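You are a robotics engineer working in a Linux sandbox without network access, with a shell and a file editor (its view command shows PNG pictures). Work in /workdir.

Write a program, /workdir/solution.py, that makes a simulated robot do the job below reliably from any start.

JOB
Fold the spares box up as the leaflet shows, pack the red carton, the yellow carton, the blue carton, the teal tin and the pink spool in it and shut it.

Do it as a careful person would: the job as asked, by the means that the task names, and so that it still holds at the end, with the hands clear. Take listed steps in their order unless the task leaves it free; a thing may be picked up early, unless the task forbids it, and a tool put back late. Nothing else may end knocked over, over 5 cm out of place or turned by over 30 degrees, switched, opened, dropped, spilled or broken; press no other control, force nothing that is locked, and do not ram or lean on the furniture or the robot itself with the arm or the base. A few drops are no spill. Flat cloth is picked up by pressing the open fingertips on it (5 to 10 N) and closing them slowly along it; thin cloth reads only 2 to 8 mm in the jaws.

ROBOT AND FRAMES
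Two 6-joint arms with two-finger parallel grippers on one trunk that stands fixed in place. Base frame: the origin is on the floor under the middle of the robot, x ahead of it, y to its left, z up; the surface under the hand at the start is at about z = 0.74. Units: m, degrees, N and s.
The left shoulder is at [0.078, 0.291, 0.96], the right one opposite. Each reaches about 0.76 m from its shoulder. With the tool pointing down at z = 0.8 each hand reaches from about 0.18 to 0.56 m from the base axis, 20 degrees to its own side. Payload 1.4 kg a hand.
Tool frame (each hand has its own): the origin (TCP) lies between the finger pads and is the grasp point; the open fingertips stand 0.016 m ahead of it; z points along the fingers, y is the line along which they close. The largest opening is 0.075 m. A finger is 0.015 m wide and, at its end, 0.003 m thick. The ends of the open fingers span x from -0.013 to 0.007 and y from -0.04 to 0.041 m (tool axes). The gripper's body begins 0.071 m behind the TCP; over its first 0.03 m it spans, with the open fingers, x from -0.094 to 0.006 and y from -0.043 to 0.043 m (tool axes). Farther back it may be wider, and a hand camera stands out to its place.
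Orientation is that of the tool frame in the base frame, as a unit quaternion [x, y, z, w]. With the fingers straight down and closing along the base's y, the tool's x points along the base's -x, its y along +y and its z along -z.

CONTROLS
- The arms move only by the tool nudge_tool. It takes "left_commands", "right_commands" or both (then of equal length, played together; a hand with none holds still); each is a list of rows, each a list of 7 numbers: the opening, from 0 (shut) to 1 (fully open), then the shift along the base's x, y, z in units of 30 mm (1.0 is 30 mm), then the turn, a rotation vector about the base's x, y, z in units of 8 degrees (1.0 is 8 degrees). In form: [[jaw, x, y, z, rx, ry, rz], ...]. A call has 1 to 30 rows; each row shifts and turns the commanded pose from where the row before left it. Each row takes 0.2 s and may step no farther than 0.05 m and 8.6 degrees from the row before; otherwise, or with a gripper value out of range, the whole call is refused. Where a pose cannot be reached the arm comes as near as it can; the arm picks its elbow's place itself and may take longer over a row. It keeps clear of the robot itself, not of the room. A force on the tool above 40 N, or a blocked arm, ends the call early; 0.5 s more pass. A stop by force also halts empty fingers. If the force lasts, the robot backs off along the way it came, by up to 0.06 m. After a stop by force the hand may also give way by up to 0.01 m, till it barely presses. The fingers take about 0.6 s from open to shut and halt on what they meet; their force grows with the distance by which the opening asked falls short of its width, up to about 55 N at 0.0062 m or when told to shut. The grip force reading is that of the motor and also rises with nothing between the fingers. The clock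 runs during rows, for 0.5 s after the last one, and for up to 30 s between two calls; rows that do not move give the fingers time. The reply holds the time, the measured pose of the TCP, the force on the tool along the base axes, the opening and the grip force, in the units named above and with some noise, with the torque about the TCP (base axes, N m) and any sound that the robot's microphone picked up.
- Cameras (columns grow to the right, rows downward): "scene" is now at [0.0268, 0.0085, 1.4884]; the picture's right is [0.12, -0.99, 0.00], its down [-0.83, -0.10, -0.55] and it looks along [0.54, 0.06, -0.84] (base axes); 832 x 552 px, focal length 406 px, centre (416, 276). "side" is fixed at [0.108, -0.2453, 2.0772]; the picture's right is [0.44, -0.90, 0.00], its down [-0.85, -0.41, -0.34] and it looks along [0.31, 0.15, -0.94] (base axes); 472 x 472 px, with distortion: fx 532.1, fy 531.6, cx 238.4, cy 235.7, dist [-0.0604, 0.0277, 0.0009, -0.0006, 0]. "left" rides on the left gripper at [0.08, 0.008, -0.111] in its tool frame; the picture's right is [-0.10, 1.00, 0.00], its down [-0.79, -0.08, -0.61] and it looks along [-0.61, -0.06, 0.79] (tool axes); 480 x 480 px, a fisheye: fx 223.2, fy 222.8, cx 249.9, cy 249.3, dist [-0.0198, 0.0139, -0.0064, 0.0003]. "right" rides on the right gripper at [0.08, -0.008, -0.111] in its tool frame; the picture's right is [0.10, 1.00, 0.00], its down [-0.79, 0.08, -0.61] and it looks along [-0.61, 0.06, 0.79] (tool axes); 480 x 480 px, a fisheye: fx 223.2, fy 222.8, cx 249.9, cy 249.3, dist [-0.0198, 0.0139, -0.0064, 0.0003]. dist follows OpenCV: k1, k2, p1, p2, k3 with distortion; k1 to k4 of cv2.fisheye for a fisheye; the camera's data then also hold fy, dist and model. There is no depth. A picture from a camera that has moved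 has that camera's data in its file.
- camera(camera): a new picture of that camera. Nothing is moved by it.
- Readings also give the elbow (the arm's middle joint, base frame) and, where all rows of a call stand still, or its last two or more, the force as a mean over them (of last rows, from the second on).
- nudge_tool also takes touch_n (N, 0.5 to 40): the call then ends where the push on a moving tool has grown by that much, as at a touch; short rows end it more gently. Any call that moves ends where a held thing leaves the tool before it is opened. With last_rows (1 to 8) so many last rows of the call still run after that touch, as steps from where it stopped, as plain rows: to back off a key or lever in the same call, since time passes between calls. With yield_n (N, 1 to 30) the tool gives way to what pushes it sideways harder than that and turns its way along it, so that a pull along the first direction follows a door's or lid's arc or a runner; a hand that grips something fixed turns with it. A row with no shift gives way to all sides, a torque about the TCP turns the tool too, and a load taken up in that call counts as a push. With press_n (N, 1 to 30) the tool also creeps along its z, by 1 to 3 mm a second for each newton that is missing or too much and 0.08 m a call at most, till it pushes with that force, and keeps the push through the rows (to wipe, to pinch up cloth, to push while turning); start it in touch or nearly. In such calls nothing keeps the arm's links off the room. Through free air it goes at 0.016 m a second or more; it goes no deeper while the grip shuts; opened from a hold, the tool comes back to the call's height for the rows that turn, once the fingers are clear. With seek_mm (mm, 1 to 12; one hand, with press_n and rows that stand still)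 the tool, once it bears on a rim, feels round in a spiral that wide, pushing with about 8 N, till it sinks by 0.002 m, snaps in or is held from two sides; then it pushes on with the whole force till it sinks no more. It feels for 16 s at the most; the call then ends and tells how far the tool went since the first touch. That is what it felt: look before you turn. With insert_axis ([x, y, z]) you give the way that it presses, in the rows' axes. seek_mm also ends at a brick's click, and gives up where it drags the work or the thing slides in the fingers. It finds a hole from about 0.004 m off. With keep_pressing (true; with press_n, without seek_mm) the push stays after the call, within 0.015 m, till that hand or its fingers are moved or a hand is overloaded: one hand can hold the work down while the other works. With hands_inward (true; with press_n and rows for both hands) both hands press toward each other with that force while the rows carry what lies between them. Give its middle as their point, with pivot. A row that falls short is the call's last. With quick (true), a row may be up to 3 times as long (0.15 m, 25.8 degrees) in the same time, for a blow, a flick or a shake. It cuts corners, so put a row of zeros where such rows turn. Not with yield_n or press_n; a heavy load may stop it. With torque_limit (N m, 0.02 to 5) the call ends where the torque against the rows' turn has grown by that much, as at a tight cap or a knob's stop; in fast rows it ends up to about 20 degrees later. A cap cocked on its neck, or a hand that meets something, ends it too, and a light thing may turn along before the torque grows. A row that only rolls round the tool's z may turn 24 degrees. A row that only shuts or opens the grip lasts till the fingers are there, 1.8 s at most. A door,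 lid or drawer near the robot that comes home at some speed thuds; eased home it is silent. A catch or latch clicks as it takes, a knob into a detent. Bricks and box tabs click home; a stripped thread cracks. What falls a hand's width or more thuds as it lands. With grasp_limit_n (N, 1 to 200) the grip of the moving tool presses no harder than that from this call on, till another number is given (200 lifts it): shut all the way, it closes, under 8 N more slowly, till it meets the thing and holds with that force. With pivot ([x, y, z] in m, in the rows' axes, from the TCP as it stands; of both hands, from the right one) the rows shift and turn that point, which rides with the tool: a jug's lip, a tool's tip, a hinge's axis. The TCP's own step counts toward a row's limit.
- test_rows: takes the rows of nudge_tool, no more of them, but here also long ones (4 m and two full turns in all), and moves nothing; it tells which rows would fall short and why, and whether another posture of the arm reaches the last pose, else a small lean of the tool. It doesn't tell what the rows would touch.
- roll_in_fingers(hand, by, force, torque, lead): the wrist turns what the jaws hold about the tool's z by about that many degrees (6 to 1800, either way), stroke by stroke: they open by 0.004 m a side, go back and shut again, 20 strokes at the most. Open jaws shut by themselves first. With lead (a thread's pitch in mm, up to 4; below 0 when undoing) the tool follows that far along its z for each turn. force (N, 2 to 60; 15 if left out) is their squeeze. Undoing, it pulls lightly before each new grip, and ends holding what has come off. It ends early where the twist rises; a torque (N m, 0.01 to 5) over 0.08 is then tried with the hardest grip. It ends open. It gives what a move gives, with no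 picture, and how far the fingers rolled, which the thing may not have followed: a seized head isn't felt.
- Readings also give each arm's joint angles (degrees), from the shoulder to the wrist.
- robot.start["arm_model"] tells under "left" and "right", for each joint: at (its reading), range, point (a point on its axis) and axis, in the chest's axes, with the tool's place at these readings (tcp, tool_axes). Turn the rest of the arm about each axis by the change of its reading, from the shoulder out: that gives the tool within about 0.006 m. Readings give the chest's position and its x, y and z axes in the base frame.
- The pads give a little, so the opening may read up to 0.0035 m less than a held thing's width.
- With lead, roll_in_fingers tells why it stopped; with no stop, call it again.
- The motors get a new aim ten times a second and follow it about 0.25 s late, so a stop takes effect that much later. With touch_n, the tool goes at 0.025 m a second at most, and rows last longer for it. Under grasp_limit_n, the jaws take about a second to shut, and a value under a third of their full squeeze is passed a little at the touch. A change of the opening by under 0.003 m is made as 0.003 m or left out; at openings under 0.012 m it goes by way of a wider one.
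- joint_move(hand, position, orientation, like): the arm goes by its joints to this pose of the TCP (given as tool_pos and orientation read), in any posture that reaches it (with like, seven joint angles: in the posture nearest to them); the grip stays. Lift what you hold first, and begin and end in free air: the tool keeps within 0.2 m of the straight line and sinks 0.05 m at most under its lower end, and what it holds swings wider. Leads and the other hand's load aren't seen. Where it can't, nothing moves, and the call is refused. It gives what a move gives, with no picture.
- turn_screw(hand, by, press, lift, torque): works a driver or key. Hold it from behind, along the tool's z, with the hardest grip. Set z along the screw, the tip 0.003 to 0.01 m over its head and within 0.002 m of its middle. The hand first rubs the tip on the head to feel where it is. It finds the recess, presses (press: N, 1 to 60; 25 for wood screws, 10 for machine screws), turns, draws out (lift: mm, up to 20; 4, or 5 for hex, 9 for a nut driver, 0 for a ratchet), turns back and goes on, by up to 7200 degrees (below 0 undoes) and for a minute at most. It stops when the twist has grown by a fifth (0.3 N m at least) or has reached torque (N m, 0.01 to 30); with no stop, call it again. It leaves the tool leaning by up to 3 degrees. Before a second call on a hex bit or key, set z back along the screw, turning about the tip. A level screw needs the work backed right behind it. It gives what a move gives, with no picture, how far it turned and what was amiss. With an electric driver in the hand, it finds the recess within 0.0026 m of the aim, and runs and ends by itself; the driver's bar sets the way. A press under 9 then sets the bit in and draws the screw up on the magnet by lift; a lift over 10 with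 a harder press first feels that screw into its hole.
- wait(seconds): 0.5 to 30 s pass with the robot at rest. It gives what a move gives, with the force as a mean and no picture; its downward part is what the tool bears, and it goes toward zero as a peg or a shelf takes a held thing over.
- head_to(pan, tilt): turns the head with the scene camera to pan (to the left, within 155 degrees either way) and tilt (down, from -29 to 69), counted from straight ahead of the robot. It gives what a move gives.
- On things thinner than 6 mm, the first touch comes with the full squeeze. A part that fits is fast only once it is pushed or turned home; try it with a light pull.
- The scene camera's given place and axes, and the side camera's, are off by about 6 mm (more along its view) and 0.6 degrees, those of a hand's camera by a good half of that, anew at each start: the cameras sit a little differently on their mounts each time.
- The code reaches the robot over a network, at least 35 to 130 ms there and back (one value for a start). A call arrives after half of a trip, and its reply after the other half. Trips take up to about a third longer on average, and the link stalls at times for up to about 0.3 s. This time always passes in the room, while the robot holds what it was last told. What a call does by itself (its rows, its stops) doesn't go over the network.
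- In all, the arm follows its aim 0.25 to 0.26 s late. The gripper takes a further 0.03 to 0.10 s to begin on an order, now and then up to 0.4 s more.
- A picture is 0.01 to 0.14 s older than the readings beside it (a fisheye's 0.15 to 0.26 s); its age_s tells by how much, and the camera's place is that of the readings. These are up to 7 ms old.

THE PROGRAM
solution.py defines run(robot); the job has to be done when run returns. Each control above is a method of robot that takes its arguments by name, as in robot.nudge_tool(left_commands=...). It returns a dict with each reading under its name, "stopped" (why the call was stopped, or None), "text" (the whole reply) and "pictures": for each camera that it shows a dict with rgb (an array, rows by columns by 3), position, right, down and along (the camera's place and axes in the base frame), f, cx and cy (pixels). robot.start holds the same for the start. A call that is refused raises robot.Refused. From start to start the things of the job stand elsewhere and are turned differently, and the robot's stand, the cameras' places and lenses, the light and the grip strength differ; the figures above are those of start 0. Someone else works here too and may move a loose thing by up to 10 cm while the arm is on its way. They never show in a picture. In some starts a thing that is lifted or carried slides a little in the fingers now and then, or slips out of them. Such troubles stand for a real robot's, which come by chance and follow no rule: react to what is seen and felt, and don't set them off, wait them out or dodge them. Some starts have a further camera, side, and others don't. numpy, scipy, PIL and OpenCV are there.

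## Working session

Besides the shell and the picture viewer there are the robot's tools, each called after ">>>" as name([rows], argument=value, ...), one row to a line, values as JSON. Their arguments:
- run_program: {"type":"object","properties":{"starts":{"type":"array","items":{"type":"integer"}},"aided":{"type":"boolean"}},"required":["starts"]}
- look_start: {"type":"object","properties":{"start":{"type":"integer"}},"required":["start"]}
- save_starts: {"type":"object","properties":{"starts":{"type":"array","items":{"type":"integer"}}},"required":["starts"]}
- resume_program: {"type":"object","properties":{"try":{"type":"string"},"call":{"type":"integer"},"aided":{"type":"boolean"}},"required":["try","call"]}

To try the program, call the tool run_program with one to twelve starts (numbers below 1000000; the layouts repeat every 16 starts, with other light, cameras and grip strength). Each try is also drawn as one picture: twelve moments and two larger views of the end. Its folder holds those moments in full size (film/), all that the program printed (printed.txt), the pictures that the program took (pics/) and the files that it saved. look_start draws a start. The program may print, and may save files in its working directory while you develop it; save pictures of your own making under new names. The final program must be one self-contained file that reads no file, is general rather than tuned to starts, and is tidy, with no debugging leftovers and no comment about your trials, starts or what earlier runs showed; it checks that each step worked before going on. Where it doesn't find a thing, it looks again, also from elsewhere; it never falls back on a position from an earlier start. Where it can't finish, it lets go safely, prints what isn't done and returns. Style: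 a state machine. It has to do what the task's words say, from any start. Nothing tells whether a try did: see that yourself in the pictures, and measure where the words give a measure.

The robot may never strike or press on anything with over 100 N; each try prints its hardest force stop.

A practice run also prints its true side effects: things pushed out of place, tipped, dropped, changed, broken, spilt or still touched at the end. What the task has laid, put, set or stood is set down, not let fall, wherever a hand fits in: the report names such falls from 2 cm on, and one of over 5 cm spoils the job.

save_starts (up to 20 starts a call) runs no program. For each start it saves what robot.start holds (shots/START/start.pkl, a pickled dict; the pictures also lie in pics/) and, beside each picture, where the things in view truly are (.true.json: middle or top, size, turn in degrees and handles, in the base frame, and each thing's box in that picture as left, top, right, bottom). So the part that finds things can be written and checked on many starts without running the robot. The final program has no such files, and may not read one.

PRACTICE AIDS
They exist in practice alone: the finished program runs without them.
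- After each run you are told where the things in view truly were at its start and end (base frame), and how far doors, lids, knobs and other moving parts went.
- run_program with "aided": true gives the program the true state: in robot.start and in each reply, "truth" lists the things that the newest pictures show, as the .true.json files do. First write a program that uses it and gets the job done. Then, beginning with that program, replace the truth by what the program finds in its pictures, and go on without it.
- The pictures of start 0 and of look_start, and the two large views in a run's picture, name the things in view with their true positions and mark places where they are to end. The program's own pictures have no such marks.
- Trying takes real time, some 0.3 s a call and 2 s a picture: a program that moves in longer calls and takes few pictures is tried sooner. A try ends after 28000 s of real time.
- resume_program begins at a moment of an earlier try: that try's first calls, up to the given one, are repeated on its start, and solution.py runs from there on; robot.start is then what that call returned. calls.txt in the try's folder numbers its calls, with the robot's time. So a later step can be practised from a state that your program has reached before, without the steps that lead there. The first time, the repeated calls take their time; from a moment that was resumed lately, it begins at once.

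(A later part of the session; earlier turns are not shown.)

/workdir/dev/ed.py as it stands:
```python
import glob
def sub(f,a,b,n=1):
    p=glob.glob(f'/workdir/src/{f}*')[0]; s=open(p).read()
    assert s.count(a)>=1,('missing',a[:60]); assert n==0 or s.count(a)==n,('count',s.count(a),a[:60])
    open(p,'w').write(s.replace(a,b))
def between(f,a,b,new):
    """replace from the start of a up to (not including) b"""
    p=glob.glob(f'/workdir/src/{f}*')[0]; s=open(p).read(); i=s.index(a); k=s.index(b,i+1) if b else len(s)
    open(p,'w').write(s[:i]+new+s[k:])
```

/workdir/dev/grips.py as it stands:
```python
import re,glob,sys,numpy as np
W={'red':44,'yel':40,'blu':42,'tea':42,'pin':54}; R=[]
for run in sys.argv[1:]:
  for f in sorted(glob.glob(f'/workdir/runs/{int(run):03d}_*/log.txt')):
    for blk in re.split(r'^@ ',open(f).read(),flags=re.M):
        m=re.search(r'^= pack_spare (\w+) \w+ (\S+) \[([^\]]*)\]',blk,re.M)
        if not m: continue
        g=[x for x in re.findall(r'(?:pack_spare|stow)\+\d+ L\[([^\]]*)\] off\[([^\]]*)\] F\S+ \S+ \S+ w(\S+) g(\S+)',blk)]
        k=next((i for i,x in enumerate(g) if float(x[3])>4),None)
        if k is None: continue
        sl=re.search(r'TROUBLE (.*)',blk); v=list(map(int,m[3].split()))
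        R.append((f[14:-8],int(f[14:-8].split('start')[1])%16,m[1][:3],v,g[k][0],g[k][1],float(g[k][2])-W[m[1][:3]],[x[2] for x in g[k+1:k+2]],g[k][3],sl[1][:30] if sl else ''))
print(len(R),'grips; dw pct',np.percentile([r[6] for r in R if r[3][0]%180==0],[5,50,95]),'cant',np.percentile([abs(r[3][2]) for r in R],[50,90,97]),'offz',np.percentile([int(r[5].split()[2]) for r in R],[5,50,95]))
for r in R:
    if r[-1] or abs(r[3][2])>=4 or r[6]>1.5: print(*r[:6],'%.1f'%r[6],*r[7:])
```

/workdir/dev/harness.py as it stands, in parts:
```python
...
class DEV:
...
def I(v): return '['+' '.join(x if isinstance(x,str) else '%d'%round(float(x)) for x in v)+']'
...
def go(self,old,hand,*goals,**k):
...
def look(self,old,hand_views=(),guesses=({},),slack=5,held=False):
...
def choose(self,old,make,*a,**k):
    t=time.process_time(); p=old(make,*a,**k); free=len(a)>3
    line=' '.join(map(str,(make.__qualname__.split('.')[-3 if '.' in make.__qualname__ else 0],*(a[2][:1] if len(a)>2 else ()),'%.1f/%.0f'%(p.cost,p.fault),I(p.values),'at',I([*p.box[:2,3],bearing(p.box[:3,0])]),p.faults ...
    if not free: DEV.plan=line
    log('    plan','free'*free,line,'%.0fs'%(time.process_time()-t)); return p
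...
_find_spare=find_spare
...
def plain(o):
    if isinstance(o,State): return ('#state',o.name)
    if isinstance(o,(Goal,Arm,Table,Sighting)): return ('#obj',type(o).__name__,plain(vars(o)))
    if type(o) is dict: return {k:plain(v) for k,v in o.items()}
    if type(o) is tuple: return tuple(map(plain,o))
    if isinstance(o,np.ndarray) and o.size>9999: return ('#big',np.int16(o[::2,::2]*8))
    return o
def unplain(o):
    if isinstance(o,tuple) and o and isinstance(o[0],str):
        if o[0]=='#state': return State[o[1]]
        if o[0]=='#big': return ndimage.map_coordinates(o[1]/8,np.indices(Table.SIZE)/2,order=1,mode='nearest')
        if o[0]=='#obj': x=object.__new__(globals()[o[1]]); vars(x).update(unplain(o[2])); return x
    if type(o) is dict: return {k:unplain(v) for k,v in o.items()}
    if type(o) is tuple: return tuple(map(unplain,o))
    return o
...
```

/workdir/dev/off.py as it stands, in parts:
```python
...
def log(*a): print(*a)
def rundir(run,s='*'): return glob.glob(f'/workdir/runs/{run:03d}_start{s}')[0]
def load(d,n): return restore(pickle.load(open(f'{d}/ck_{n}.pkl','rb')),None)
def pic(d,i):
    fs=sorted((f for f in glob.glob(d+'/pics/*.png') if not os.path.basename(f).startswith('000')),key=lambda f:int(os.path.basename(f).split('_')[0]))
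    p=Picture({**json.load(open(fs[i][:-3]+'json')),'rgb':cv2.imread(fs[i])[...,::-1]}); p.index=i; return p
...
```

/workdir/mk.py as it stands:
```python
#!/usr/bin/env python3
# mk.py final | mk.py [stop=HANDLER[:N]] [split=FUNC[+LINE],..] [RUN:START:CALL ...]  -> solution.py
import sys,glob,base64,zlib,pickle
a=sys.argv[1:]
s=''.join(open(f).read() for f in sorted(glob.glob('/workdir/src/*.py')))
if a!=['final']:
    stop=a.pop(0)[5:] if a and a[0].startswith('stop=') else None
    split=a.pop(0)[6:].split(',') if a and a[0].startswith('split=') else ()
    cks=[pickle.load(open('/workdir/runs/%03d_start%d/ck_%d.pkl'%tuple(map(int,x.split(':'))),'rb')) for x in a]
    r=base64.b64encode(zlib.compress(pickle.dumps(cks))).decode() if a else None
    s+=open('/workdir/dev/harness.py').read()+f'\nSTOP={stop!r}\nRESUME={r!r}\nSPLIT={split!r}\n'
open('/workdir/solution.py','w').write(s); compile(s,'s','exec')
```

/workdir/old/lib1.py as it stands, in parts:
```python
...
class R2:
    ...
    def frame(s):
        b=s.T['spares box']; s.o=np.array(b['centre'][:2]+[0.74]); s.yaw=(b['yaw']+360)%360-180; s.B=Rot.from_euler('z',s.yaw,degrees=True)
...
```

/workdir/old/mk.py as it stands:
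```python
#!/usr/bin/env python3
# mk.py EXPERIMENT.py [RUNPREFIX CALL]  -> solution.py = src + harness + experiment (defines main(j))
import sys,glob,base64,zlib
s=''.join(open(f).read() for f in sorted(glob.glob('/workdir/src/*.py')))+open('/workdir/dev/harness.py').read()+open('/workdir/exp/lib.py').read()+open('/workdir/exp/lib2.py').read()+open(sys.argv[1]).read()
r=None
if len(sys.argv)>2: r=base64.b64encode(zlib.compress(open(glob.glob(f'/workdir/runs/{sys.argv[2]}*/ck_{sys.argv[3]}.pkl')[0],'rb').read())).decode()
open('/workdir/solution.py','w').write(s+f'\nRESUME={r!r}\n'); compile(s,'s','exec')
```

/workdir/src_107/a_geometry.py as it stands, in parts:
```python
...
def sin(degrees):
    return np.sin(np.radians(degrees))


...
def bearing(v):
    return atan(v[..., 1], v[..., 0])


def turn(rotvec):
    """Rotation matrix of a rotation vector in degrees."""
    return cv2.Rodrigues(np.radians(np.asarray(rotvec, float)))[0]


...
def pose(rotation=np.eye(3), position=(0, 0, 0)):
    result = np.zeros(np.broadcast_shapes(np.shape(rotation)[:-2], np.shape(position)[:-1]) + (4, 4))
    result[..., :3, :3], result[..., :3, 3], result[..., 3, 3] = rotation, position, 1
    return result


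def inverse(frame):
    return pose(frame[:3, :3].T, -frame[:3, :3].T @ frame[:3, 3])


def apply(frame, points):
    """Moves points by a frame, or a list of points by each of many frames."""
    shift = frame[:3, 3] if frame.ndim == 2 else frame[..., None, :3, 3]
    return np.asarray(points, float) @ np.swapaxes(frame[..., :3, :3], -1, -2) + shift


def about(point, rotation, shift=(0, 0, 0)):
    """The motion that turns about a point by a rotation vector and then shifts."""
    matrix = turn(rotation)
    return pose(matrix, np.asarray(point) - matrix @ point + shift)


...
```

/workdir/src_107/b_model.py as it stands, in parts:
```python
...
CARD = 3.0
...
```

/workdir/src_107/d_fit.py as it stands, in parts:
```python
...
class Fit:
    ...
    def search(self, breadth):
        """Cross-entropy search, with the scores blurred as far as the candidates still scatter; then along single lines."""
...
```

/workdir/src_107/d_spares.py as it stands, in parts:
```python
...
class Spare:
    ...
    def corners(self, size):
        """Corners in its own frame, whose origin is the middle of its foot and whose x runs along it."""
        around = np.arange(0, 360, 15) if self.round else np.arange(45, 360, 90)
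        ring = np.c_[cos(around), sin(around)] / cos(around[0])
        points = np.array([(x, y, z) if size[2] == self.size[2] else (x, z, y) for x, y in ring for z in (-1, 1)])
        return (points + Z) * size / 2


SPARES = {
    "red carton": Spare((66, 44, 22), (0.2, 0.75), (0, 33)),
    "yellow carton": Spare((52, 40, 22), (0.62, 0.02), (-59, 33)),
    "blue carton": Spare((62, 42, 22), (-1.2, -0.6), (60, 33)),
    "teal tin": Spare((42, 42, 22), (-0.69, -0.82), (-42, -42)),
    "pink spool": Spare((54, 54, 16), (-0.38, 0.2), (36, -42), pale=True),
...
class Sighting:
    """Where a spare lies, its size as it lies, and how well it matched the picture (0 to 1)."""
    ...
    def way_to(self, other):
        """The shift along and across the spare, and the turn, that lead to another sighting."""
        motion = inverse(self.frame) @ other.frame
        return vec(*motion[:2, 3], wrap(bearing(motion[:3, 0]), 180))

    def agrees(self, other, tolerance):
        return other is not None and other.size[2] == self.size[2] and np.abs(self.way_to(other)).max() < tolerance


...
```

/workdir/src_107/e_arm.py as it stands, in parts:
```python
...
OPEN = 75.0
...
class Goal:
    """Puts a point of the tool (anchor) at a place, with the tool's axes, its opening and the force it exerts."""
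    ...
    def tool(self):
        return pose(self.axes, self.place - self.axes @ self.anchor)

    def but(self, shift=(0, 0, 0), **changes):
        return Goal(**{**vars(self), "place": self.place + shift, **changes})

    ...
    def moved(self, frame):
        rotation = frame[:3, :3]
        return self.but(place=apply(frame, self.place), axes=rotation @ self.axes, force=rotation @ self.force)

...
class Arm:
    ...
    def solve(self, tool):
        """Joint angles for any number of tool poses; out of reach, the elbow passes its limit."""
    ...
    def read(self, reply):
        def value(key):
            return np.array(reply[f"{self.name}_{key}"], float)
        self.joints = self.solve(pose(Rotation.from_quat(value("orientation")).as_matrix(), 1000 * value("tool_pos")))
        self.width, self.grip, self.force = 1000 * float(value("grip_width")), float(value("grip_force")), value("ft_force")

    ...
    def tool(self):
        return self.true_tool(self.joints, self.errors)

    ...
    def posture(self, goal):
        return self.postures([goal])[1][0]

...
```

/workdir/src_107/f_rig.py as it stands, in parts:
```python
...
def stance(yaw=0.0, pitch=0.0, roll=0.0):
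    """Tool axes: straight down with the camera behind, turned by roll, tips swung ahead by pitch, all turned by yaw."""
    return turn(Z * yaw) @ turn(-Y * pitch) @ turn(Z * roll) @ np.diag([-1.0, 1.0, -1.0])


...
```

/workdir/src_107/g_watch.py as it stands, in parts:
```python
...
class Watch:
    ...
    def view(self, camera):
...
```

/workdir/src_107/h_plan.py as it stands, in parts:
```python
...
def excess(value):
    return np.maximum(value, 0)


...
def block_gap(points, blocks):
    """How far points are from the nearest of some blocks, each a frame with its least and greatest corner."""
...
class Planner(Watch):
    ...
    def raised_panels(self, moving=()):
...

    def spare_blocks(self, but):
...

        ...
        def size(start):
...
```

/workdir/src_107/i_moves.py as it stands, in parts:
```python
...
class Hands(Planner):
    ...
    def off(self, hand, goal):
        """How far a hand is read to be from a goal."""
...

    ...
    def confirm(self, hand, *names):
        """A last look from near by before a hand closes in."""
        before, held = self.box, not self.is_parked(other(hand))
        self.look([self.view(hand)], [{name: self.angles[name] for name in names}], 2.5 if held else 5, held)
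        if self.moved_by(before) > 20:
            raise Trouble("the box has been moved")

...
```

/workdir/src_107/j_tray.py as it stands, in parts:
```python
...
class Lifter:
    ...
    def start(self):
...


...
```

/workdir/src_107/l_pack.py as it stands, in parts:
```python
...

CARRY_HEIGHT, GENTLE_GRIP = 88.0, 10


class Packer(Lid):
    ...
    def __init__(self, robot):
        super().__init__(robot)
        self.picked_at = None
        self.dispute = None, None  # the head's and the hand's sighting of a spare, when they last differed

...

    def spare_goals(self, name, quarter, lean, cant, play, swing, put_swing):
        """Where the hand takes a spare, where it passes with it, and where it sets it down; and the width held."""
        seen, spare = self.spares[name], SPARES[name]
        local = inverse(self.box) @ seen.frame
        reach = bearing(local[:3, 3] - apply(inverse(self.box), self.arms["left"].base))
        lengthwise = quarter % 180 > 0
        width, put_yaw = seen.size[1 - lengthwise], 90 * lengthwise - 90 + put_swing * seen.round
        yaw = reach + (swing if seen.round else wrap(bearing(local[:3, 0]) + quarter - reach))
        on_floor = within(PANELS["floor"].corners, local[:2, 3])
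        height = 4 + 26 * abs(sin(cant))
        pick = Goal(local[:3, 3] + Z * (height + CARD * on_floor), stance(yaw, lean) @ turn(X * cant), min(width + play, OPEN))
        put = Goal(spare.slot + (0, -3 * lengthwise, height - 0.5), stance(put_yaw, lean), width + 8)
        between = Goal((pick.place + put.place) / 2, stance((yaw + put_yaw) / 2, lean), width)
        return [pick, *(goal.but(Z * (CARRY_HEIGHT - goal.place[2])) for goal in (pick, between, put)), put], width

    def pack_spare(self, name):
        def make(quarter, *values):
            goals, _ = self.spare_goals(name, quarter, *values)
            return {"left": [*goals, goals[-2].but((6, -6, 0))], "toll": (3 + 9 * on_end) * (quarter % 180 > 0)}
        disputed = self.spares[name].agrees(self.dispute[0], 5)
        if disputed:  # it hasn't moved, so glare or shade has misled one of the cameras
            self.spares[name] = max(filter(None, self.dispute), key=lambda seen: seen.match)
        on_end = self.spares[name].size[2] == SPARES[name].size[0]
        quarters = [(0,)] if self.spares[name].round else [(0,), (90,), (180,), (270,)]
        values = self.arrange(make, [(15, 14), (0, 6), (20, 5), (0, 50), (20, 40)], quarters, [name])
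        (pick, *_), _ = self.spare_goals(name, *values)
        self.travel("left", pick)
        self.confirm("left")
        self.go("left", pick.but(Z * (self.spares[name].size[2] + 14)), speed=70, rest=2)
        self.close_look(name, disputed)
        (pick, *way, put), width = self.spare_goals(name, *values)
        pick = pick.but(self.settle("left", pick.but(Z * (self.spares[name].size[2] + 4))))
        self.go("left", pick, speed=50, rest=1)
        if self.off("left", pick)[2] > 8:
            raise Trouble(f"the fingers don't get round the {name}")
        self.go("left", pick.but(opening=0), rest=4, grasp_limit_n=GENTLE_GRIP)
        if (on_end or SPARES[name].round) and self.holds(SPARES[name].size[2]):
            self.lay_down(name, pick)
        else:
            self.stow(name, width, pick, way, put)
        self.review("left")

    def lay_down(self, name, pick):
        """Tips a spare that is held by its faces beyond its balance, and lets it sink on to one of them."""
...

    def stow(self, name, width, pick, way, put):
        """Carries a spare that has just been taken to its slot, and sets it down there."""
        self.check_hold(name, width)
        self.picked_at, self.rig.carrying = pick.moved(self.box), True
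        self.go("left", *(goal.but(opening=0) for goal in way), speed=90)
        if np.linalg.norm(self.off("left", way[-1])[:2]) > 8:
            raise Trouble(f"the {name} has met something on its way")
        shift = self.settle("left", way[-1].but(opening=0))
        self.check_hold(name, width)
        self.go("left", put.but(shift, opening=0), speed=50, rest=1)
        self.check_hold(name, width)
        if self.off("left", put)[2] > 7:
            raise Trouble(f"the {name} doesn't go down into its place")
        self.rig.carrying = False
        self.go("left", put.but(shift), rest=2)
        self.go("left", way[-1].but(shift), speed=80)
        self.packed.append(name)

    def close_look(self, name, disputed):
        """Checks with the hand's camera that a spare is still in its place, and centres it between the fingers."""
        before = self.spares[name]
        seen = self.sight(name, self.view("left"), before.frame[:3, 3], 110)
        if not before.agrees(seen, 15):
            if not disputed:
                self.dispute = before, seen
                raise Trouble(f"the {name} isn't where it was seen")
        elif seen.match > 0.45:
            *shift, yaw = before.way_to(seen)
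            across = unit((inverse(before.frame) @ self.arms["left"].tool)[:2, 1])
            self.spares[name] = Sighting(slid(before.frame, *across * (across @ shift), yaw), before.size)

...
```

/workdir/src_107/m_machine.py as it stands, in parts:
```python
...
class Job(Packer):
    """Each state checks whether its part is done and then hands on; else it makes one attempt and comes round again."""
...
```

View /tmp/a.png

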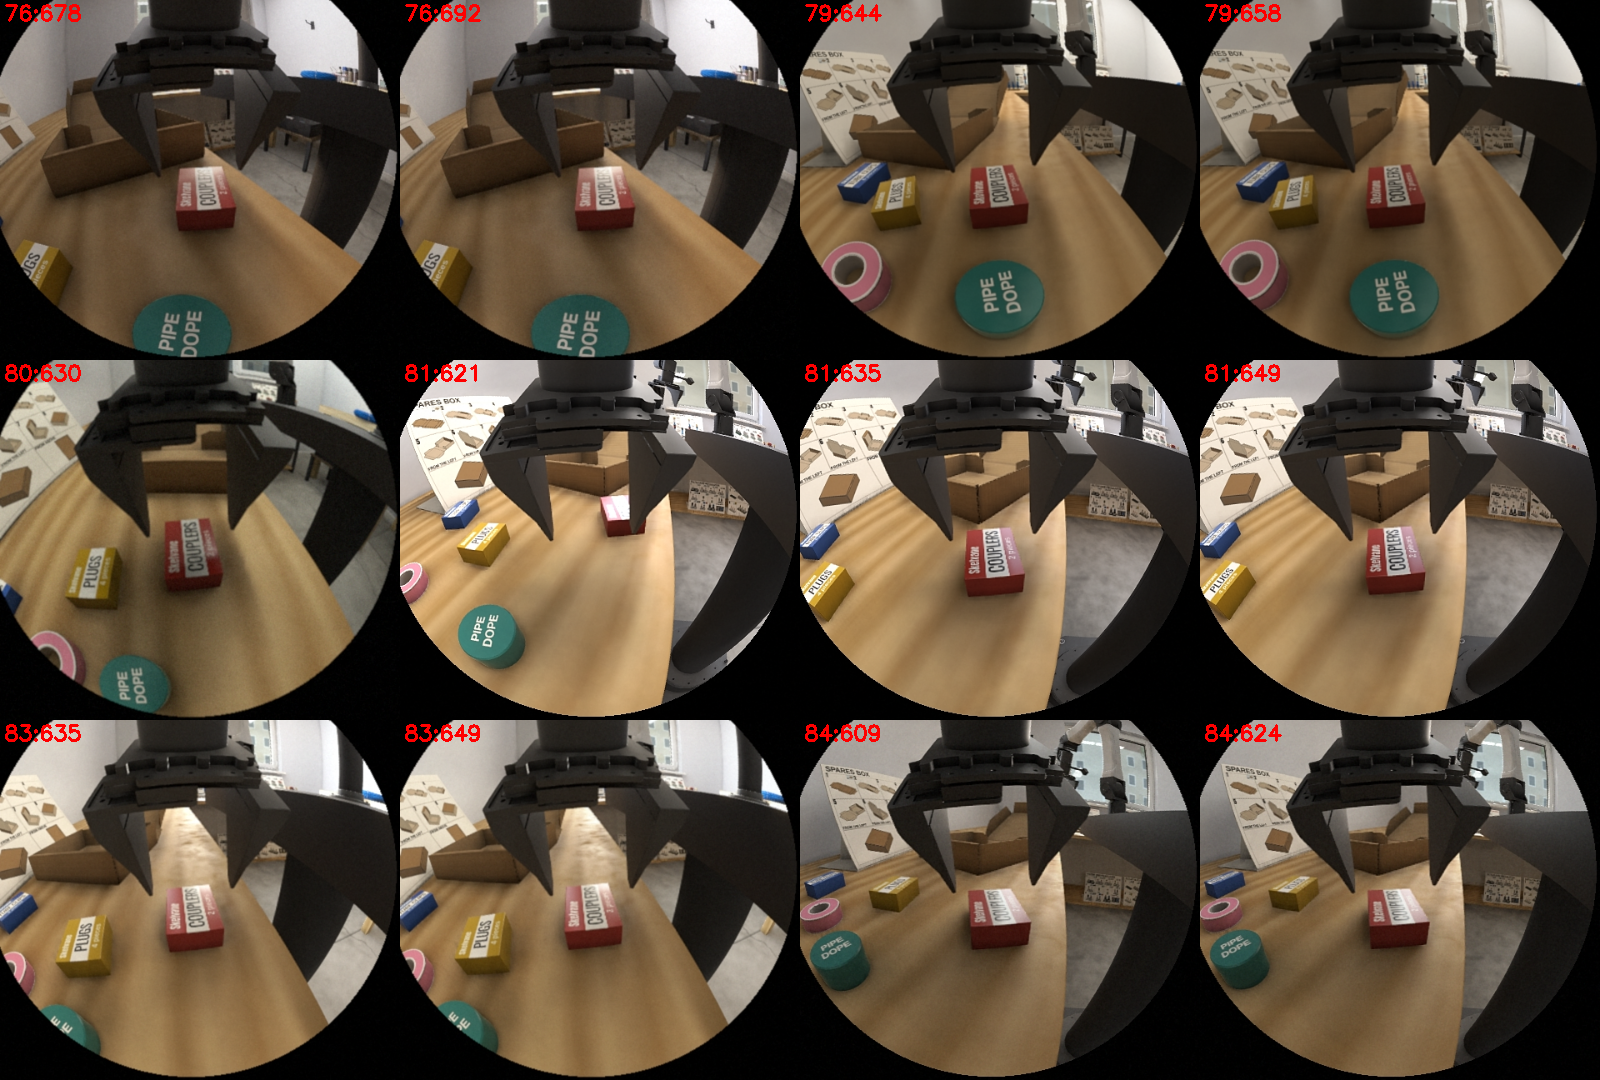

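```bash
cd /workdir; cat > dev/sphand.py <<'E'
import sys; A=sys.argv[1:]
exec(open('/workdir/dev/off.py').read())
if not os.path.exists('/tmp/hand.pkl'):
  S=[]
  for run in (94,97,99,101,107):
   for d in sorted(glob.glob(f'/workdir/runs/{int(run):03d}_*')):
    txt=open(d+'/log.txt').read()
    for m in re.finditer(r'spare (\d+) hand (\w+ \w+) \[(-?\d+) (-?\d+)\] ([\d.]+)',txt):
        j=load(d,int(re.findall(r'^@ (\d+) pack',txt[:m.start()],re.M)[-1])); p=pic(d,int(m[1])); a=j.arms['left']; a.joints=a.posture(Goal((400,100,800),stance(0,15))); a.joints=a.solve(p.pose@inverse(a.nominal_mount))
        k=int(re.findall(r'spare (\d+)  '+m[2],txt[:m.start()])[-1]); q=pic(d,k); H={}
        for n in SPARES:
            if n==m[2] or SPARES[m[2]].pale:
                s=_find_spare(n,q,q.pose@j.head_error,apply(j.box,(0,130,0)),420,j.table,H)
                if s: H[n]=s
        S.append((d,int(m[1]),m[2],a.camera,plain(j.table),plain(H)))
  pickle.dump(S,open('/tmp/hand.pkl','wb'))
R={}
for d,k,n,c,t,H in pickle.load(open('/tmp/hand.pkl','rb')):
    H=unplain(H); b=H[n]; s=_find_spare(n,pic(d,k),c,b.frame[:3,3],110,unplain(t),H)
    R.setdefault(n,[]).append((s.match if s else 0,*(np.abs(b.way_to(s))/100 if b.agrees(s,15) else (0,0,0))))
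    if not b.agrees(s,15): print(d[-11:],k,n[:3],'head %.2f'%b.match,s and ('%.2f'%s.match,I(b.way_to(s)),int(s.size[2])))
for n,r in R.items(): print(n,len(r),*(I(100*np.percentile(c,[5,50,90,100])) for c in np.array(r).T))
E
time python3 dev/sphand.py
```

```text
094_start12 201 tea head 0.52 ('0.67', '[-35 -82 0]', 22)
094_start14 187 red head 0.54 ('0.41', '[15 0 0]', 22)
094_start14 193 red head 0.54 ('0.41', '[15 -1 0]', 22)
094_start24 165 red head 0.61 ('0.38', '[15 0 0]', 22)
094_start24 171 red head 0.61 ('0.39', '[15 -1 -3]', 22)
094_start30 185 red head 0.57 ('0.42', '[15 0 0]', 22)
094_start36 193 tea head 0.64 ('0.27', '[62 41 0]', 22)
094_start38 181 red head 0.67 ('0.29', '[15 0 0]', 22)
094_start38 187 red head 0.67 ('0.29', '[15 0 0]', 22)
097_start19 173 red head 0.60 ('0.27', '[17 0 0]', 22)
097_start19 179 red head 0.59 ('0.26', '[17 1 0]', 22)
097_start29 167 red head 0.63 ('0.43', '[16 2 -3]', 22)
097_start29 173 red head 0.63 ('0.43', '[16 1 -3]', 22)
097_start32 173 yel head 0.48 ('0.27', '[-49 1 -18]', 22)
097_start35 165 red head 0.61 ('0.61', '[79 -13 0]', 22)
099_start19 163 red head 0.60 ('0.30', '[15 1 0]', 22)
099_start19 169 red head 0.58 ('0.30', '[15 1 0]', 22)
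099_start28 167 red head 0.56 ('0.37', '[15 12 -90]', 22)
099_start28 173 red head 0.56 ('0.31', '[14 10 -84]', 22)
099_start33 165 red head 0.57 ('0.57', '[-26 -42 3]', 22)
099_start37 239 yel head 0.41 ('0.48', '[41 66 9]', 22)
099_start42 171 yel head 0.58 ('0.40', '[-11 94 -3]', 22)
099_start47 185 red head 0.65 ('0.29', '[15 1 -6]', 22)
099_start47 191 red head 0.66 ('0.30', '[15 0 -3]', 22)
101_start51 171 red head 0.59 ('0.27', '[19 1 0]', 22)
101_start51 177 red head 0.57 ('0.29', '[17 1 0]', 22)
101_start58 196 blu head 0.61 ('0.40', '[-10 58 6]', 22)
101_start59 163 red head 0.58 ('0.28', '[15 -1 0]', 22)
101_start59 169 red head 0.59 ('0.28', '[15 0 3]', 22)
101_start60 184 tea head 0.51 ('0.30', '[62 -39 0]', 22)
101_start62 175 red head 0.61 ('0.40', '[17 0 0]', 22)
101_start62 181 red head 0.61 ('0.42', '[17 0 0]', 22)
101_start62 187 red head 0.63 ('0.45', '[16 1 0]', 22)
101_start62 193 red head 0.63 ('0.45', '[15 2 0]', 22)
107_start62 165 red head 0.59 ('0.41', '[17 1 0]', 22)
107_start62 171 red head 0.59 ('0.42', '[15 0 0]', 22)
107_start62 198 blu head 0.68 ('0.60', '[-46 28 0]', 22)
red carton 68 [28 44 62 70] [0 6 11 13] [0 0 2 5] [0 0 3 6]
yellow carton 53 [33 57 68 70] [0 2 4 7] [0 1 2 3] [0 3 5 9]
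blue carton 50 [53 72 78 82] [0 1 7 13] [0 1 2 2] [0 0 3 3]
teal tin 52 [51 66 71 75] [0 2 3 4] [0 1 2 3] [0 0 0 0]
pink spool 48 [65 71 76 77] [0 2 3 4] [0 1 2 2] [0 0 0 0]
real	5m23.008s
user	5m14.366s
sys	0m6.238s
```

```bash
cd /workdir; sed -n 1,103p src/a_geometry.py | grep -A6 -E "^def (about|bearing|wrap)"; sed -n '/^class Goal/,/^class Arm/p' src/e_arm.py
```

```text
def wrap(degrees, period=360.0):
    return (degrees + period / 2) % period - period / 2


def acos(value):
    return np.degrees(np.arccos(np.clip(value, -1, 1)))

--
def bearing(v):
    return atan(v[..., 1], v[..., 0])


def turn(rotvec):
    """Rotation matrix of a rotation vector in degrees."""
    return cv2.Rodrigues(np.radians(np.asarray(rotvec, float)))[0]
--
def about(point, rotation, shift=(0, 0, 0)):
    """The motion that turns about a point by a rotation vector and then shifts."""
    matrix = turn(rotation)
    return pose(matrix, np.asarray(point) - matrix @ point + shift)


def within(polygon, points, margin=0.0):
class Goal:
    """Puts a point of the tool (anchor) at a place, with the tool's axes, its opening and the force it exerts."""

    def __init__(self, place, axes, opening=0.0, anchor=TIP, force=(0, 0, 0)):
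        self.place, self.axes, self.opening = np.array(place, float), axes, float(opening)
        self.anchor, self.force = np.array(anchor, float), np.array(force, float)

    @property
    def tool(self):
        return pose(self.axes, self.place - self.axes @ self.anchor)

    def but(self, shift=(0, 0, 0), **changes):
        return Goal(**{**vars(self), "place": self.place + shift, **changes})

    def slack(self, shift=(0, 0, 0), **changes):
        return self.but(shift, force=(0, 0, 0), **changes)

    def back(self, distance):
        return self.slack(-distance * self.axes[:, 2])

    def moved(self, frame):
        rotation = frame[:3, :3]
        return self.but(place=apply(frame, self.place), axes=rotation @ self.axes, force=rotation @ self.force)

    def toward(self, other, share):
        def mix(a, b):
            return a + (b - a) * share
        axes = turn(rotvec(other.axes @ self.axes.T) * share) @ self.axes
        return Goal(mix(self.place, other.place), axes, mix(self.opening, other.opening),
                    mix(self.anchor, other.anchor), mix(self.force, other.force))


class Arm:
```

```bash
cd /workdir; python3 - <<'E'
exec(open('dev/ed.py').read())
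sub('l_','''CARRY_HEIGHT, GENTLE_GRIP = 88.0, 10
''','''CARRY_HEIGHT, GENTLE_GRIP = 88.0, 10
SAFE_CANT = 6  # jaws that stand more askew touch a spare at two points only, and may lose it
''')
sub('l_','''        height = 4 + 26 * abs(sin(cant))
        pick = Goal(local[:3, 3] + Z * (height + CARD * on_floor), stance(yaw, lean) @ turn(X * cant), min(width + play, OPEN))
        put = Goal(spare.slot + (0, -3 * lengthwise, height - 0.5), stance(put_yaw, lean), width + 8)
''','''        height = 4 + 26 * abs(sin(cant)) + CARD * on_floor
        pick = Goal(local[:3, 3] + Z * height, stance(yaw, lean) @ turn(X * cant), min(width + play, OPEN))
        put = Goal(spare.slot + (0, -3 * lengthwise, 4), stance(put_yaw, lean), width + 8)
''')
sub('l_','''        values = self.arrange(make, [(15, 14), (0, 6), (20, 5), (0, 50), (20, 40)], quarters, [name])
''','''        values = _, _, cant, *_ = self.arrange(make, [(15, 14), (0, 6), (20, 5), (0, 50), (20, 40)], quarters, [name])
''')
sub('l_','''            self.lay_down(name, pick)
        else:
''','''            self.lay_down(name, pick)
        elif abs(cant) > SAFE_CANT and self.slides[name] < 2:
            self.square_up(name, pick, cant)
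        else:
''')
sub('l_','''    def stow(self''','''    def square_up(self, name, pick, cant):
        """Slides a spare that is held askew over the table, to where the hand can take it squarely."""
        def make(yaw, u, v):
            motion = about(pick.place, Z * yaw, (u, v, 0))
            there, outline = pick.moved(motion), apply(motion @ inverse(self.box) @ seen.frame, SPARES[name].corners(seen.size))
            gap = min(block_gap(outline, panels).min(), block_gap(apply(self.box, outline), self.spare_blocks([name])).min())
            return {"left": [there, there.but(axes=there.axes @ turn(-1.3 * cant * X))], "toll": excess(10 - gap), "on table": outline}
        seen, panels = self.spares[name], self.raised_panels()
        there, _ = make(*self.choose(make, [(0, 20), (0, 25), (0, 25)], moving=[name]).values)["left"]
        self.slides[name] += 1
        self.go("left", there.but(2 * Z, opening=0), rest=1)
        self.go("left", there, rest=2)

    def stow(self''')
sub('l_','''        self.picked_at = None
''','''        self.picked_at, self.slides = None, Counter()
''')
sub('l_','''        if not before.agrees(seen, 15):''','''        if not before.agrees(seen, (max(before.size[0] / 3, 15), 15, 15)):  # glare may hide the far end''')
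sub('d_s','''np.abs(self.way_to(other)).max() < tolerance''','''(np.abs(self.way_to(other)) < tolerance).all()''')
sub('i_','''        self.look([self.view(hand)], [{name: self.angles[name] for name in names}], 2.5 if held else 5, held)
''','''        doubts = [{name: self.angles[name] for name in names}], 2.5 if held else 5, held
        try:
            self.look([self.view(hand)], *doubts)
        except Trouble:  # the gripper may hide the box from its own camera
            self.look([], *doubts)
''')
E
sed -n '120,175p' dev/harness.py | cut -c1-220
cat > dev/packplan.py <<'E'
import sys; A=sys.argv[1:]
exec(open('/workdir/dev/off.py').read())
def log(*a): pass
class Stop(Exception): pass
def one(d,n,name):
    j=load(d,n); DEV.job=j; j.slides=Counter(); out=[]
    def arrange(make,values,options,moving):
        p=j.choose(make,values,list(options),moving); out.append('%.1f/%.0f %s %s'%(p.cost,p.fault,I(p.values),p.faults or '')); j.vals=p.values; raise Stop
    j.arrange=arrange
    for k in range(3):
        try: j.pack_spare(name)
        except Stop: pass
        c=j.vals[2]
        if abs(c)<=SAFE_CANT or k==2: break
        pick=j.spare_goals(name,*j.vals)[0][0]; G=[]; j.go=lambda h,g,**k:G.append(g); j.square_up(name,pick,c)
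        m=G[-1].tool@inverse(pick.tool); s=j.spares[name]; s.frame=j.box@m@inverse(j.box)@s.frame; out.append('SLIDE'+I([*(j.box[:3,:3]@(G[-1].place-pick.place))[:2],bearing(m[:3,0])]))
    return out
for a in A:
    r,s,*w=a.split(':'); d=rundir(int(r),s)
    for blk in re.split(r'^@ ',open(d+'/log.txt').read(),flags=re.M)[1:]:
        m=re.search(r'^= pack_spare (\w+ \w+) (\S+ \[[^\]]*\]).*',blk,re.M)
        if m and m[1][0] in (w[0] if w else 'rybtp'): print(a,m[1][:3],'was',m[2],'mv'*('moved' in m[0]),'->',*one(d,int(blk.split()[0]),m[1]),flush=True)
E
python3 dev/packplan.py 107:62:ryb 101:60:ryb 99:28:b 97:29:ryb 97:32:b 101:49:ryb 101:61:yb 107:68:yb 101:55:ryb
```

```text
    if type(o) is dict: return {k:unplain(v) for k,v in o.items()}
    if type(o) is tuple: return tuple(map(unplain,o))
    return o
def checkpoint(j):
    pickle.dump(dict(n=DEV.n,t=DEV.t,T=DEV.T,job=plain({k:v for k,v in vars(j).items() if k not in('rig','turns')}),rig={k:v for k,v in vars(j.rig).items() if k not in('robot','arms')}),open(f'ck_{DEV.n}.pkl','wb'))
def restore(s,robot):
    j=object.__new__(Job); vars(j).update(unplain(s['job'])); j.rig=object.__new__(Rig); vars(j.rig).update(s['rig'],shortfalls=0,robot=robot,arms=j.arms); DEV.n=s['n']; DEV.T=s['T']; DEV.job=j; j.turns=Counter(); j.rigi
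def wrap_state(name):
    old=getattr(Job,name)
    def new(self):
        if name!='recover' and DEV.n!=getattr(DEV,'ck',-1): checkpoint(self); DEV.ck=DEV.n
        log('@',DEV.n,name,'t=%.0f'%DEV.t)
        DEV.seen[name]+=1
        if any(x in(name,f'{name}:{DEV.seen[name]}') for x in (STOP or '').split(',')): raise Halt
        try: return old(self)
        except Trouble as e:
            log('# TROUBLE',e,'<'.join(f.name for f in traceback.extract_tb(e.__traceback__)[:1:-1] if f.name!='<lambda>')); raise
    setattr(Job,name,new)
for name in 'survey calibrate_arms sides ears front_wall inner_wall tabs lid wings flap pack shut recover'.split(): wrap_state(name)
def run(robot):
    def unlike(s): return sum(np.abs(np.subtract(t['centre'],s['T'][t['name']].get('centre',t['centre']))).sum() for t in robot.start['truth'] if t['name'] in s['T'] and 'centre' in t) if 'truth' in robot.start else abs(
    j=DEV.job=restore(min(pickle.loads(zlib.decompress(base64.b64decode(RESUME))),key=unlike),robot) if RESUME else Job(robot)
    try: j.run()
    except Halt: pass
    except Exception as e: log('# CRASH',' < '.join(f'{f.name}:{f.lineno}' for f in traceback.extract_tb(e.__traceback__)[:0:-1]),repr(e))
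    log('# END',DEV.n,'t=%.0f'%DEV.t,'cpu %.0f'%time.process_time(),j.stage.name,truth(True))
    pickle.dump(DEV.looks,open('looks.pkl','wb')); pickle.dump(DEV.calls,open('calls.pkl','wb'))
107:62:ryb red was 8.0/2 [180 35 12 13 0 20]  -> 8.5/2 [180 32 12 13 0 20] {'lbody': 2} SLIDE[25 1 -1] 0.2/0 [180 23 1 20 0 20] 
107:62:ryb red was 8.0/2 [180 35 12 13 0 20]  -> 8.4/2 [180 32 12 13 0 20] {'lbody': 2} SLIDE[25 1 -1] 0.2/0 [180 23 1 20 0 20] 
107:62:ryb red was 0.4/0 [180 28 0 20 0 20] mv -> 8.4/2 [180 32 12 13 0 20] {'lbody': 2} SLIDE[25 1 -1] 0.2/0 [180 23 1 20 0 20] 
107:62:ryb yel was 3.6/3 [180 19 0 20 -1 20]  -> 3.0/2 [180 19 0 20 -1 20] {'lthings': 2}
107:62:ryb blu was 3.1/2 [180 8 -8 20 0 20] mv -> 20.1/6 [180 39 0 20 0 20] {'lthings': 6}
107:62:ryb blu was 3.1/2 [180 8 -8 20 1 22]  -> 4.5/3 [180 8 0 20 0 20] {'lthings': 3}Traceback (most recent call last):
  File "/workdir/dev/packplan.py", line 22, in <module>
    if m and m[1][0] in (w[0] if w else 'rybtp'): print(a,m[1][:3],'was',m[2],'mv'*('moved' in m[0]),'->',*one(d,int(blk.split()[0]),m[1]),flush=True)
                                                                                                           ~~~^^^^^^^^^^^^^^^^^^^^^^^^^^^^
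  File "/workdir/dev/packplan.py", line 11, in one
    try: j.pack_spare(name)
         ~~~~~~~~~~~~^^^^^^
  File "/workdir/src/l_pack.py", line 55, in pack_spare
    quarters = [(0,)] if self.spares[name].round else [(0,), (90,), (180,), (270,)]
                         ^^^^^^^^^^^^^^^^^^^^^^^
AttributeError: 'Sighting' object has no attribute 'round'
```

```bash
cd /workdir; cat >> dev/harness.py <<'E'
Sighting.__getattr__=lambda s,k:s.size[0]==s.size[1] if k=='round' else object.__getattribute__(s,k)
Job.slides=Counter()
E
(python3 dev/packplan.py 101:60:ryb 99:28:b 97:29:ryb 97:32:b > /tmp/p1 2>&1 &) ; python3 dev/packplan.py 101:49:ryb 101:61:yb 107:68:yb 101:55:ryb; sleep 5; cat /tmp/p1
```

```text
101:49:ryb red was 0.2/0 [180 23 1 20 10 33] mv -> 11.1/3 [270 26 -7 20 0 20] {'lthings': 3} SLIDE[5 3 6] 10.0/3 [270 26 0 20 0 20] {'lthings': 3}
101:49:ryb yel was 1.9/2 [180 10 6 19 5 31]  -> 2.4/2 [180 10 0 20 0 20] {'lthings': 2}
101:49:ryb blu was 3.2/2 [180 12 -8 20 0 20] mv -> 20.5/6 [180 39 0 20 0 20] {'lthings': 6}
101:61:yb yel was 2.0/2 [180 12 5 18 9 37]  -> 2.4/2 [180 12 0 20 0 20] {'lthings': 2}
101:61:yb blu was 3.3/2 [0 13 8 20 0 20] mv -> 25.1/6 [180 41 -7 20 0 20] {'lthings': 6} SLIDE[-6 4 11] 24.4/6 [180 41 0 20 0 20] {'lthings': 6}
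107:68:yb yel was 1.8/2 [180 8 6 20 1 21]  -> 2.4/2 [180 10 0 20 1 20] {'lthings': 2}
107:68:yb blu was 6.6/3 [180 28 -8 20 0 20]  -> 7.4/4 [180 28 -1 20 0 20] {'lthings': 4}
101:55:ryb red was 1.3/1 [180 33 3 20 0 20]  -> 1.4/1 [180 33 0 20 0 20] 
101:55:ryb yel was 2.4/2 [180 15 -5 20 17 -7]  -> 2.8/2 [180 16 0 22 3 7] {'lthings': 2}
101:55:ryb blu was 3.4/2 [180 14 -8 20 0 20] mv -> 64.9/11 [270 39 1 20 0 20] {'ljoints': 2, 'lthings': 11}
101:60:ryb red was 0.0/0 [180 15 0 20 0 20] mv -> 19.0/5 [270 35 0 20 0 20] {'lthings': 5}
101:60:ryb yel was 1.8/2 [0 8 6 20 1 21]  -> 2.4/2 [180 10 -2 20 1 23] {'lthings': 2}
101:60:ryb blu was 13.3/4 [180 39 -12 20 0 21]  -> 23.5/5 [270 34 14 20 -5 19] {'lthings': 5} SLIDE[-15 6 -17] 14.9/4 [270 32 7 20 0 20] {'lthings': 4} SLIDE[-3 2 1] 13.9/4 [270 31 8 20 0 20] {'lthings': 4}
99:28:b blu was 12.4/4 [180 39 -11 20 0 20] mv -> 61.4/10 [270 39 7 20 -4 19] {'ljoints': 2, 'lthings': 10} SLIDE[-9 -3 -9] 60.8/10 [270 39 2 20 0 20] {'ljoints': 2, 'lthings': 10}
97:29:ryb red was 3.5/2 [180 36 -7 20 0 20]  -> 14.1/3 [270 20 -10 20 -1 20] {'lbody': 2, 'lthings': 3} SLIDE[11 -1 3] 9.1/3 [270 20 0 20 -1 20] {'lthings': 3}
97:29:ryb red was 2.6/1 [180 35 -6 20 0 20]  -> 13.4/3 [270 20 -10 20 0 20] {'lbody': 2, 'lthings': 3} SLIDE[10 -6 4] 9.1/3 [270 20 0 20 0 20] {'lthings': 3}
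97:29:ryb yel was 1.3/1 [180 9 5 20 1 21]  -> 2.4/2 [180 10 0 20 1 20] {'lthings': 2}
97:29:ryb blu was 1.1/1 [180 14 -6 20 0 20] mv -> 14.9/4 [270 33 0 20 0 20] {'lthings': 4}
97:32:b blu was 6.0/1 [0 23 13 20 0 20]  -> 7.3/2 [270 24 -1 20 0 20] {'lthings': 2}
```

```bash
cd /workdir; python3 - <<'E'
exec(open('dev/ed.py').read())
sub('l_','def spare_goals(self, name, quarter, lean, cant, play, swing, put_swing):','def spare_goals(self, name, quarter, lean, cant, rise, play, swing, put_swing):')
sub('l_','height = 4 + 26 * abs(sin(cant)) + CARD * on_floor','height = 4 + max(abs(rise), 26 * abs(sin(cant))) + CARD * on_floor')
sub('l_','(0, -3 * lengthwise, 4)','(0, -3 * lengthwise, 3.5 + abs(rise))')
sub('l_','[(15, 14), (0, 6), (20, 5)','[(15, 14), (0, 6), (0, 2.7), (20, 5)')
E
(python3 dev/packplan.py 101:60:ryb 94:12:b 97:29:ryb 97:32:b > /tmp/p1 2>&1 &) ; python3 dev/packplan.py 101:62:ryb 101:49:y 107:68:yb 101:55:ry 94:30:r; sleep 8; cat /tmp/p1
```

```text
101:62:ryb red was 8.6/2 [180 35 12 13 0 20]  -> 8.5/2 [180 32 12 1 13 0 20] {'lbody': 2} SLIDE[25 1 -1] 0.7/0 [180 27 4 0 17 0 32] 
101:62:ryb red was 8.6/2 [180 35 12 13 -3 19]  -> 9.0/2 [180 32 12 1 13 0 20] {'lbody': 2} SLIDE[25 1 -1] 0.7/0 [180 27 4 0 17 0 32] 
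101:62:ryb red was 2.2/0 [180 33 8 17 0 20]  -> 9.0/2 [180 32 12 1 13 0 20] {'lbody': 2} SLIDE[25 1 -1] 0.4/0 [180 27 0 0 20 0 21] 
101:62:ryb red was 2.2/0 [180 33 8 17 0 20]  -> 2.2/1 [180 31 8 0 17 0 20]  SLIDE[15 0 0] 0.7/0 [180 27 4 0 17 0 32] 
101:62:ryb yel was 1.8/2 [180 8 6 20 1 21]  -> 1.8/2 [180 8 0 3 20 1 20] {'lthings': 2}
101:62:ryb blu was 3.1/2 [180 8 -8 20 0 20] mv -> 9.1/2 [270 31 0 4 20 0 20] {'lthings': 2}
101:49:y yel was 1.9/2 [180 10 6 19 5 31]  -> 2.0/2 [180 10 -3 3 19 7 16] {'lthings': 2}
107:68:yb yel was 1.8/2 [180 8 6 20 1 21]  -> 1.8/2 [180 8 0 3 20 1 20] {'lthings': 2}
107:68:yb blu was 6.6/3 [180 28 -8 20 0 20]  -> 6.6/3 [180 28 -1 4 20 0 20] {'lthings': 3}
101:55:ry red was 1.3/1 [180 33 3 20 0 20]  -> 1.8/1 [180 33 4 0 17 0 32] 
101:55:ry yel was 2.4/2 [180 15 -5 20 17 -7]  -> 2.1/2 [180 15 0 2 20 0 20] {'lthings': 2}
94:30:r red was 8.6/2 [180 34 12 13 -3 19]  -> 8.6/2 [180 32 12 1 13 0 20] {'lbody': 2} SLIDE[25 1 -1] 0.8/0 [180 25 3 -1 16 -17 21] 
94:30:r red was 8.6/2 [180 34 12 13 -3 19]  -> 8.9/2 [180 32 12 1 13 0 20] {'lbody': 2} SLIDE[25 1 -1] 0.3/0 [180 25 1 0 20 0 20] 
101:60:ryb red was 0.0/0 [180 15 0 20 0 20] mv -> 14.3/4 [270 35 1 3 18 0 21] {'lthings': 4}
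101:60:ryb yel was 1.8/2 [0 8 6 20 1 21]  -> 1.9/2 [180 9 -2 3 19 5 17] {'lthings': 2}
101:60:ryb blu was 13.3/4 [180 39 -12 20 0 21]  -> 17.5/4 [180 38 -14 4 20 0 21] {'lthings': 4} SLIDE[-16 8 22] 13.0/4 [180 39 1 3 15 1 33] {'lthings': 4}
94:12:b blu was 11.6/3 [180 38 -13 20 0 21] mv -> 16.8/4 [180 41 -9 5 20 0 20] {'lthings': 4} SLIDE[-8 6 14] 10.2/4 [180 37 -6 3 20 0 21] {'lthings': 4}
97:29:ryb red was 3.5/2 [180 36 -7 20 0 20]  -> 13.2/2 [270 20 -10 -3 20 0 20] {'lbody': 2, 'lthings': 2} SLIDE[11 0 3] 8.2/2 [270 20 0 -3 20 0 20] {'lthings': 2}
97:29:ryb red was 2.6/1 [180 35 -6 20 0 20]  -> 11.9/3 [180 40 0 4 20 0 20] {'ljoints': 2, 'lthings': 3}
97:29:ryb yel was 1.3/1 [180 9 5 20 1 21]  -> 1.8/2 [180 8 0 3 20 1 20] {'lthings': 2}
97:29:ryb blu was 1.1/1 [180 14 -6 20 0 20] mv -> 10.5/3 [270 33 0 4 20 0 20] {'lthings': 3}
97:32:b blu was 6.0/1 [0 23 13 20 0 20]  -> 7.5/2 [270 24 3 -1 16 -18 21] {'lthings': 2}
```

```bash
cd /workdir; ./mk.py
```

```text
(no output)
```

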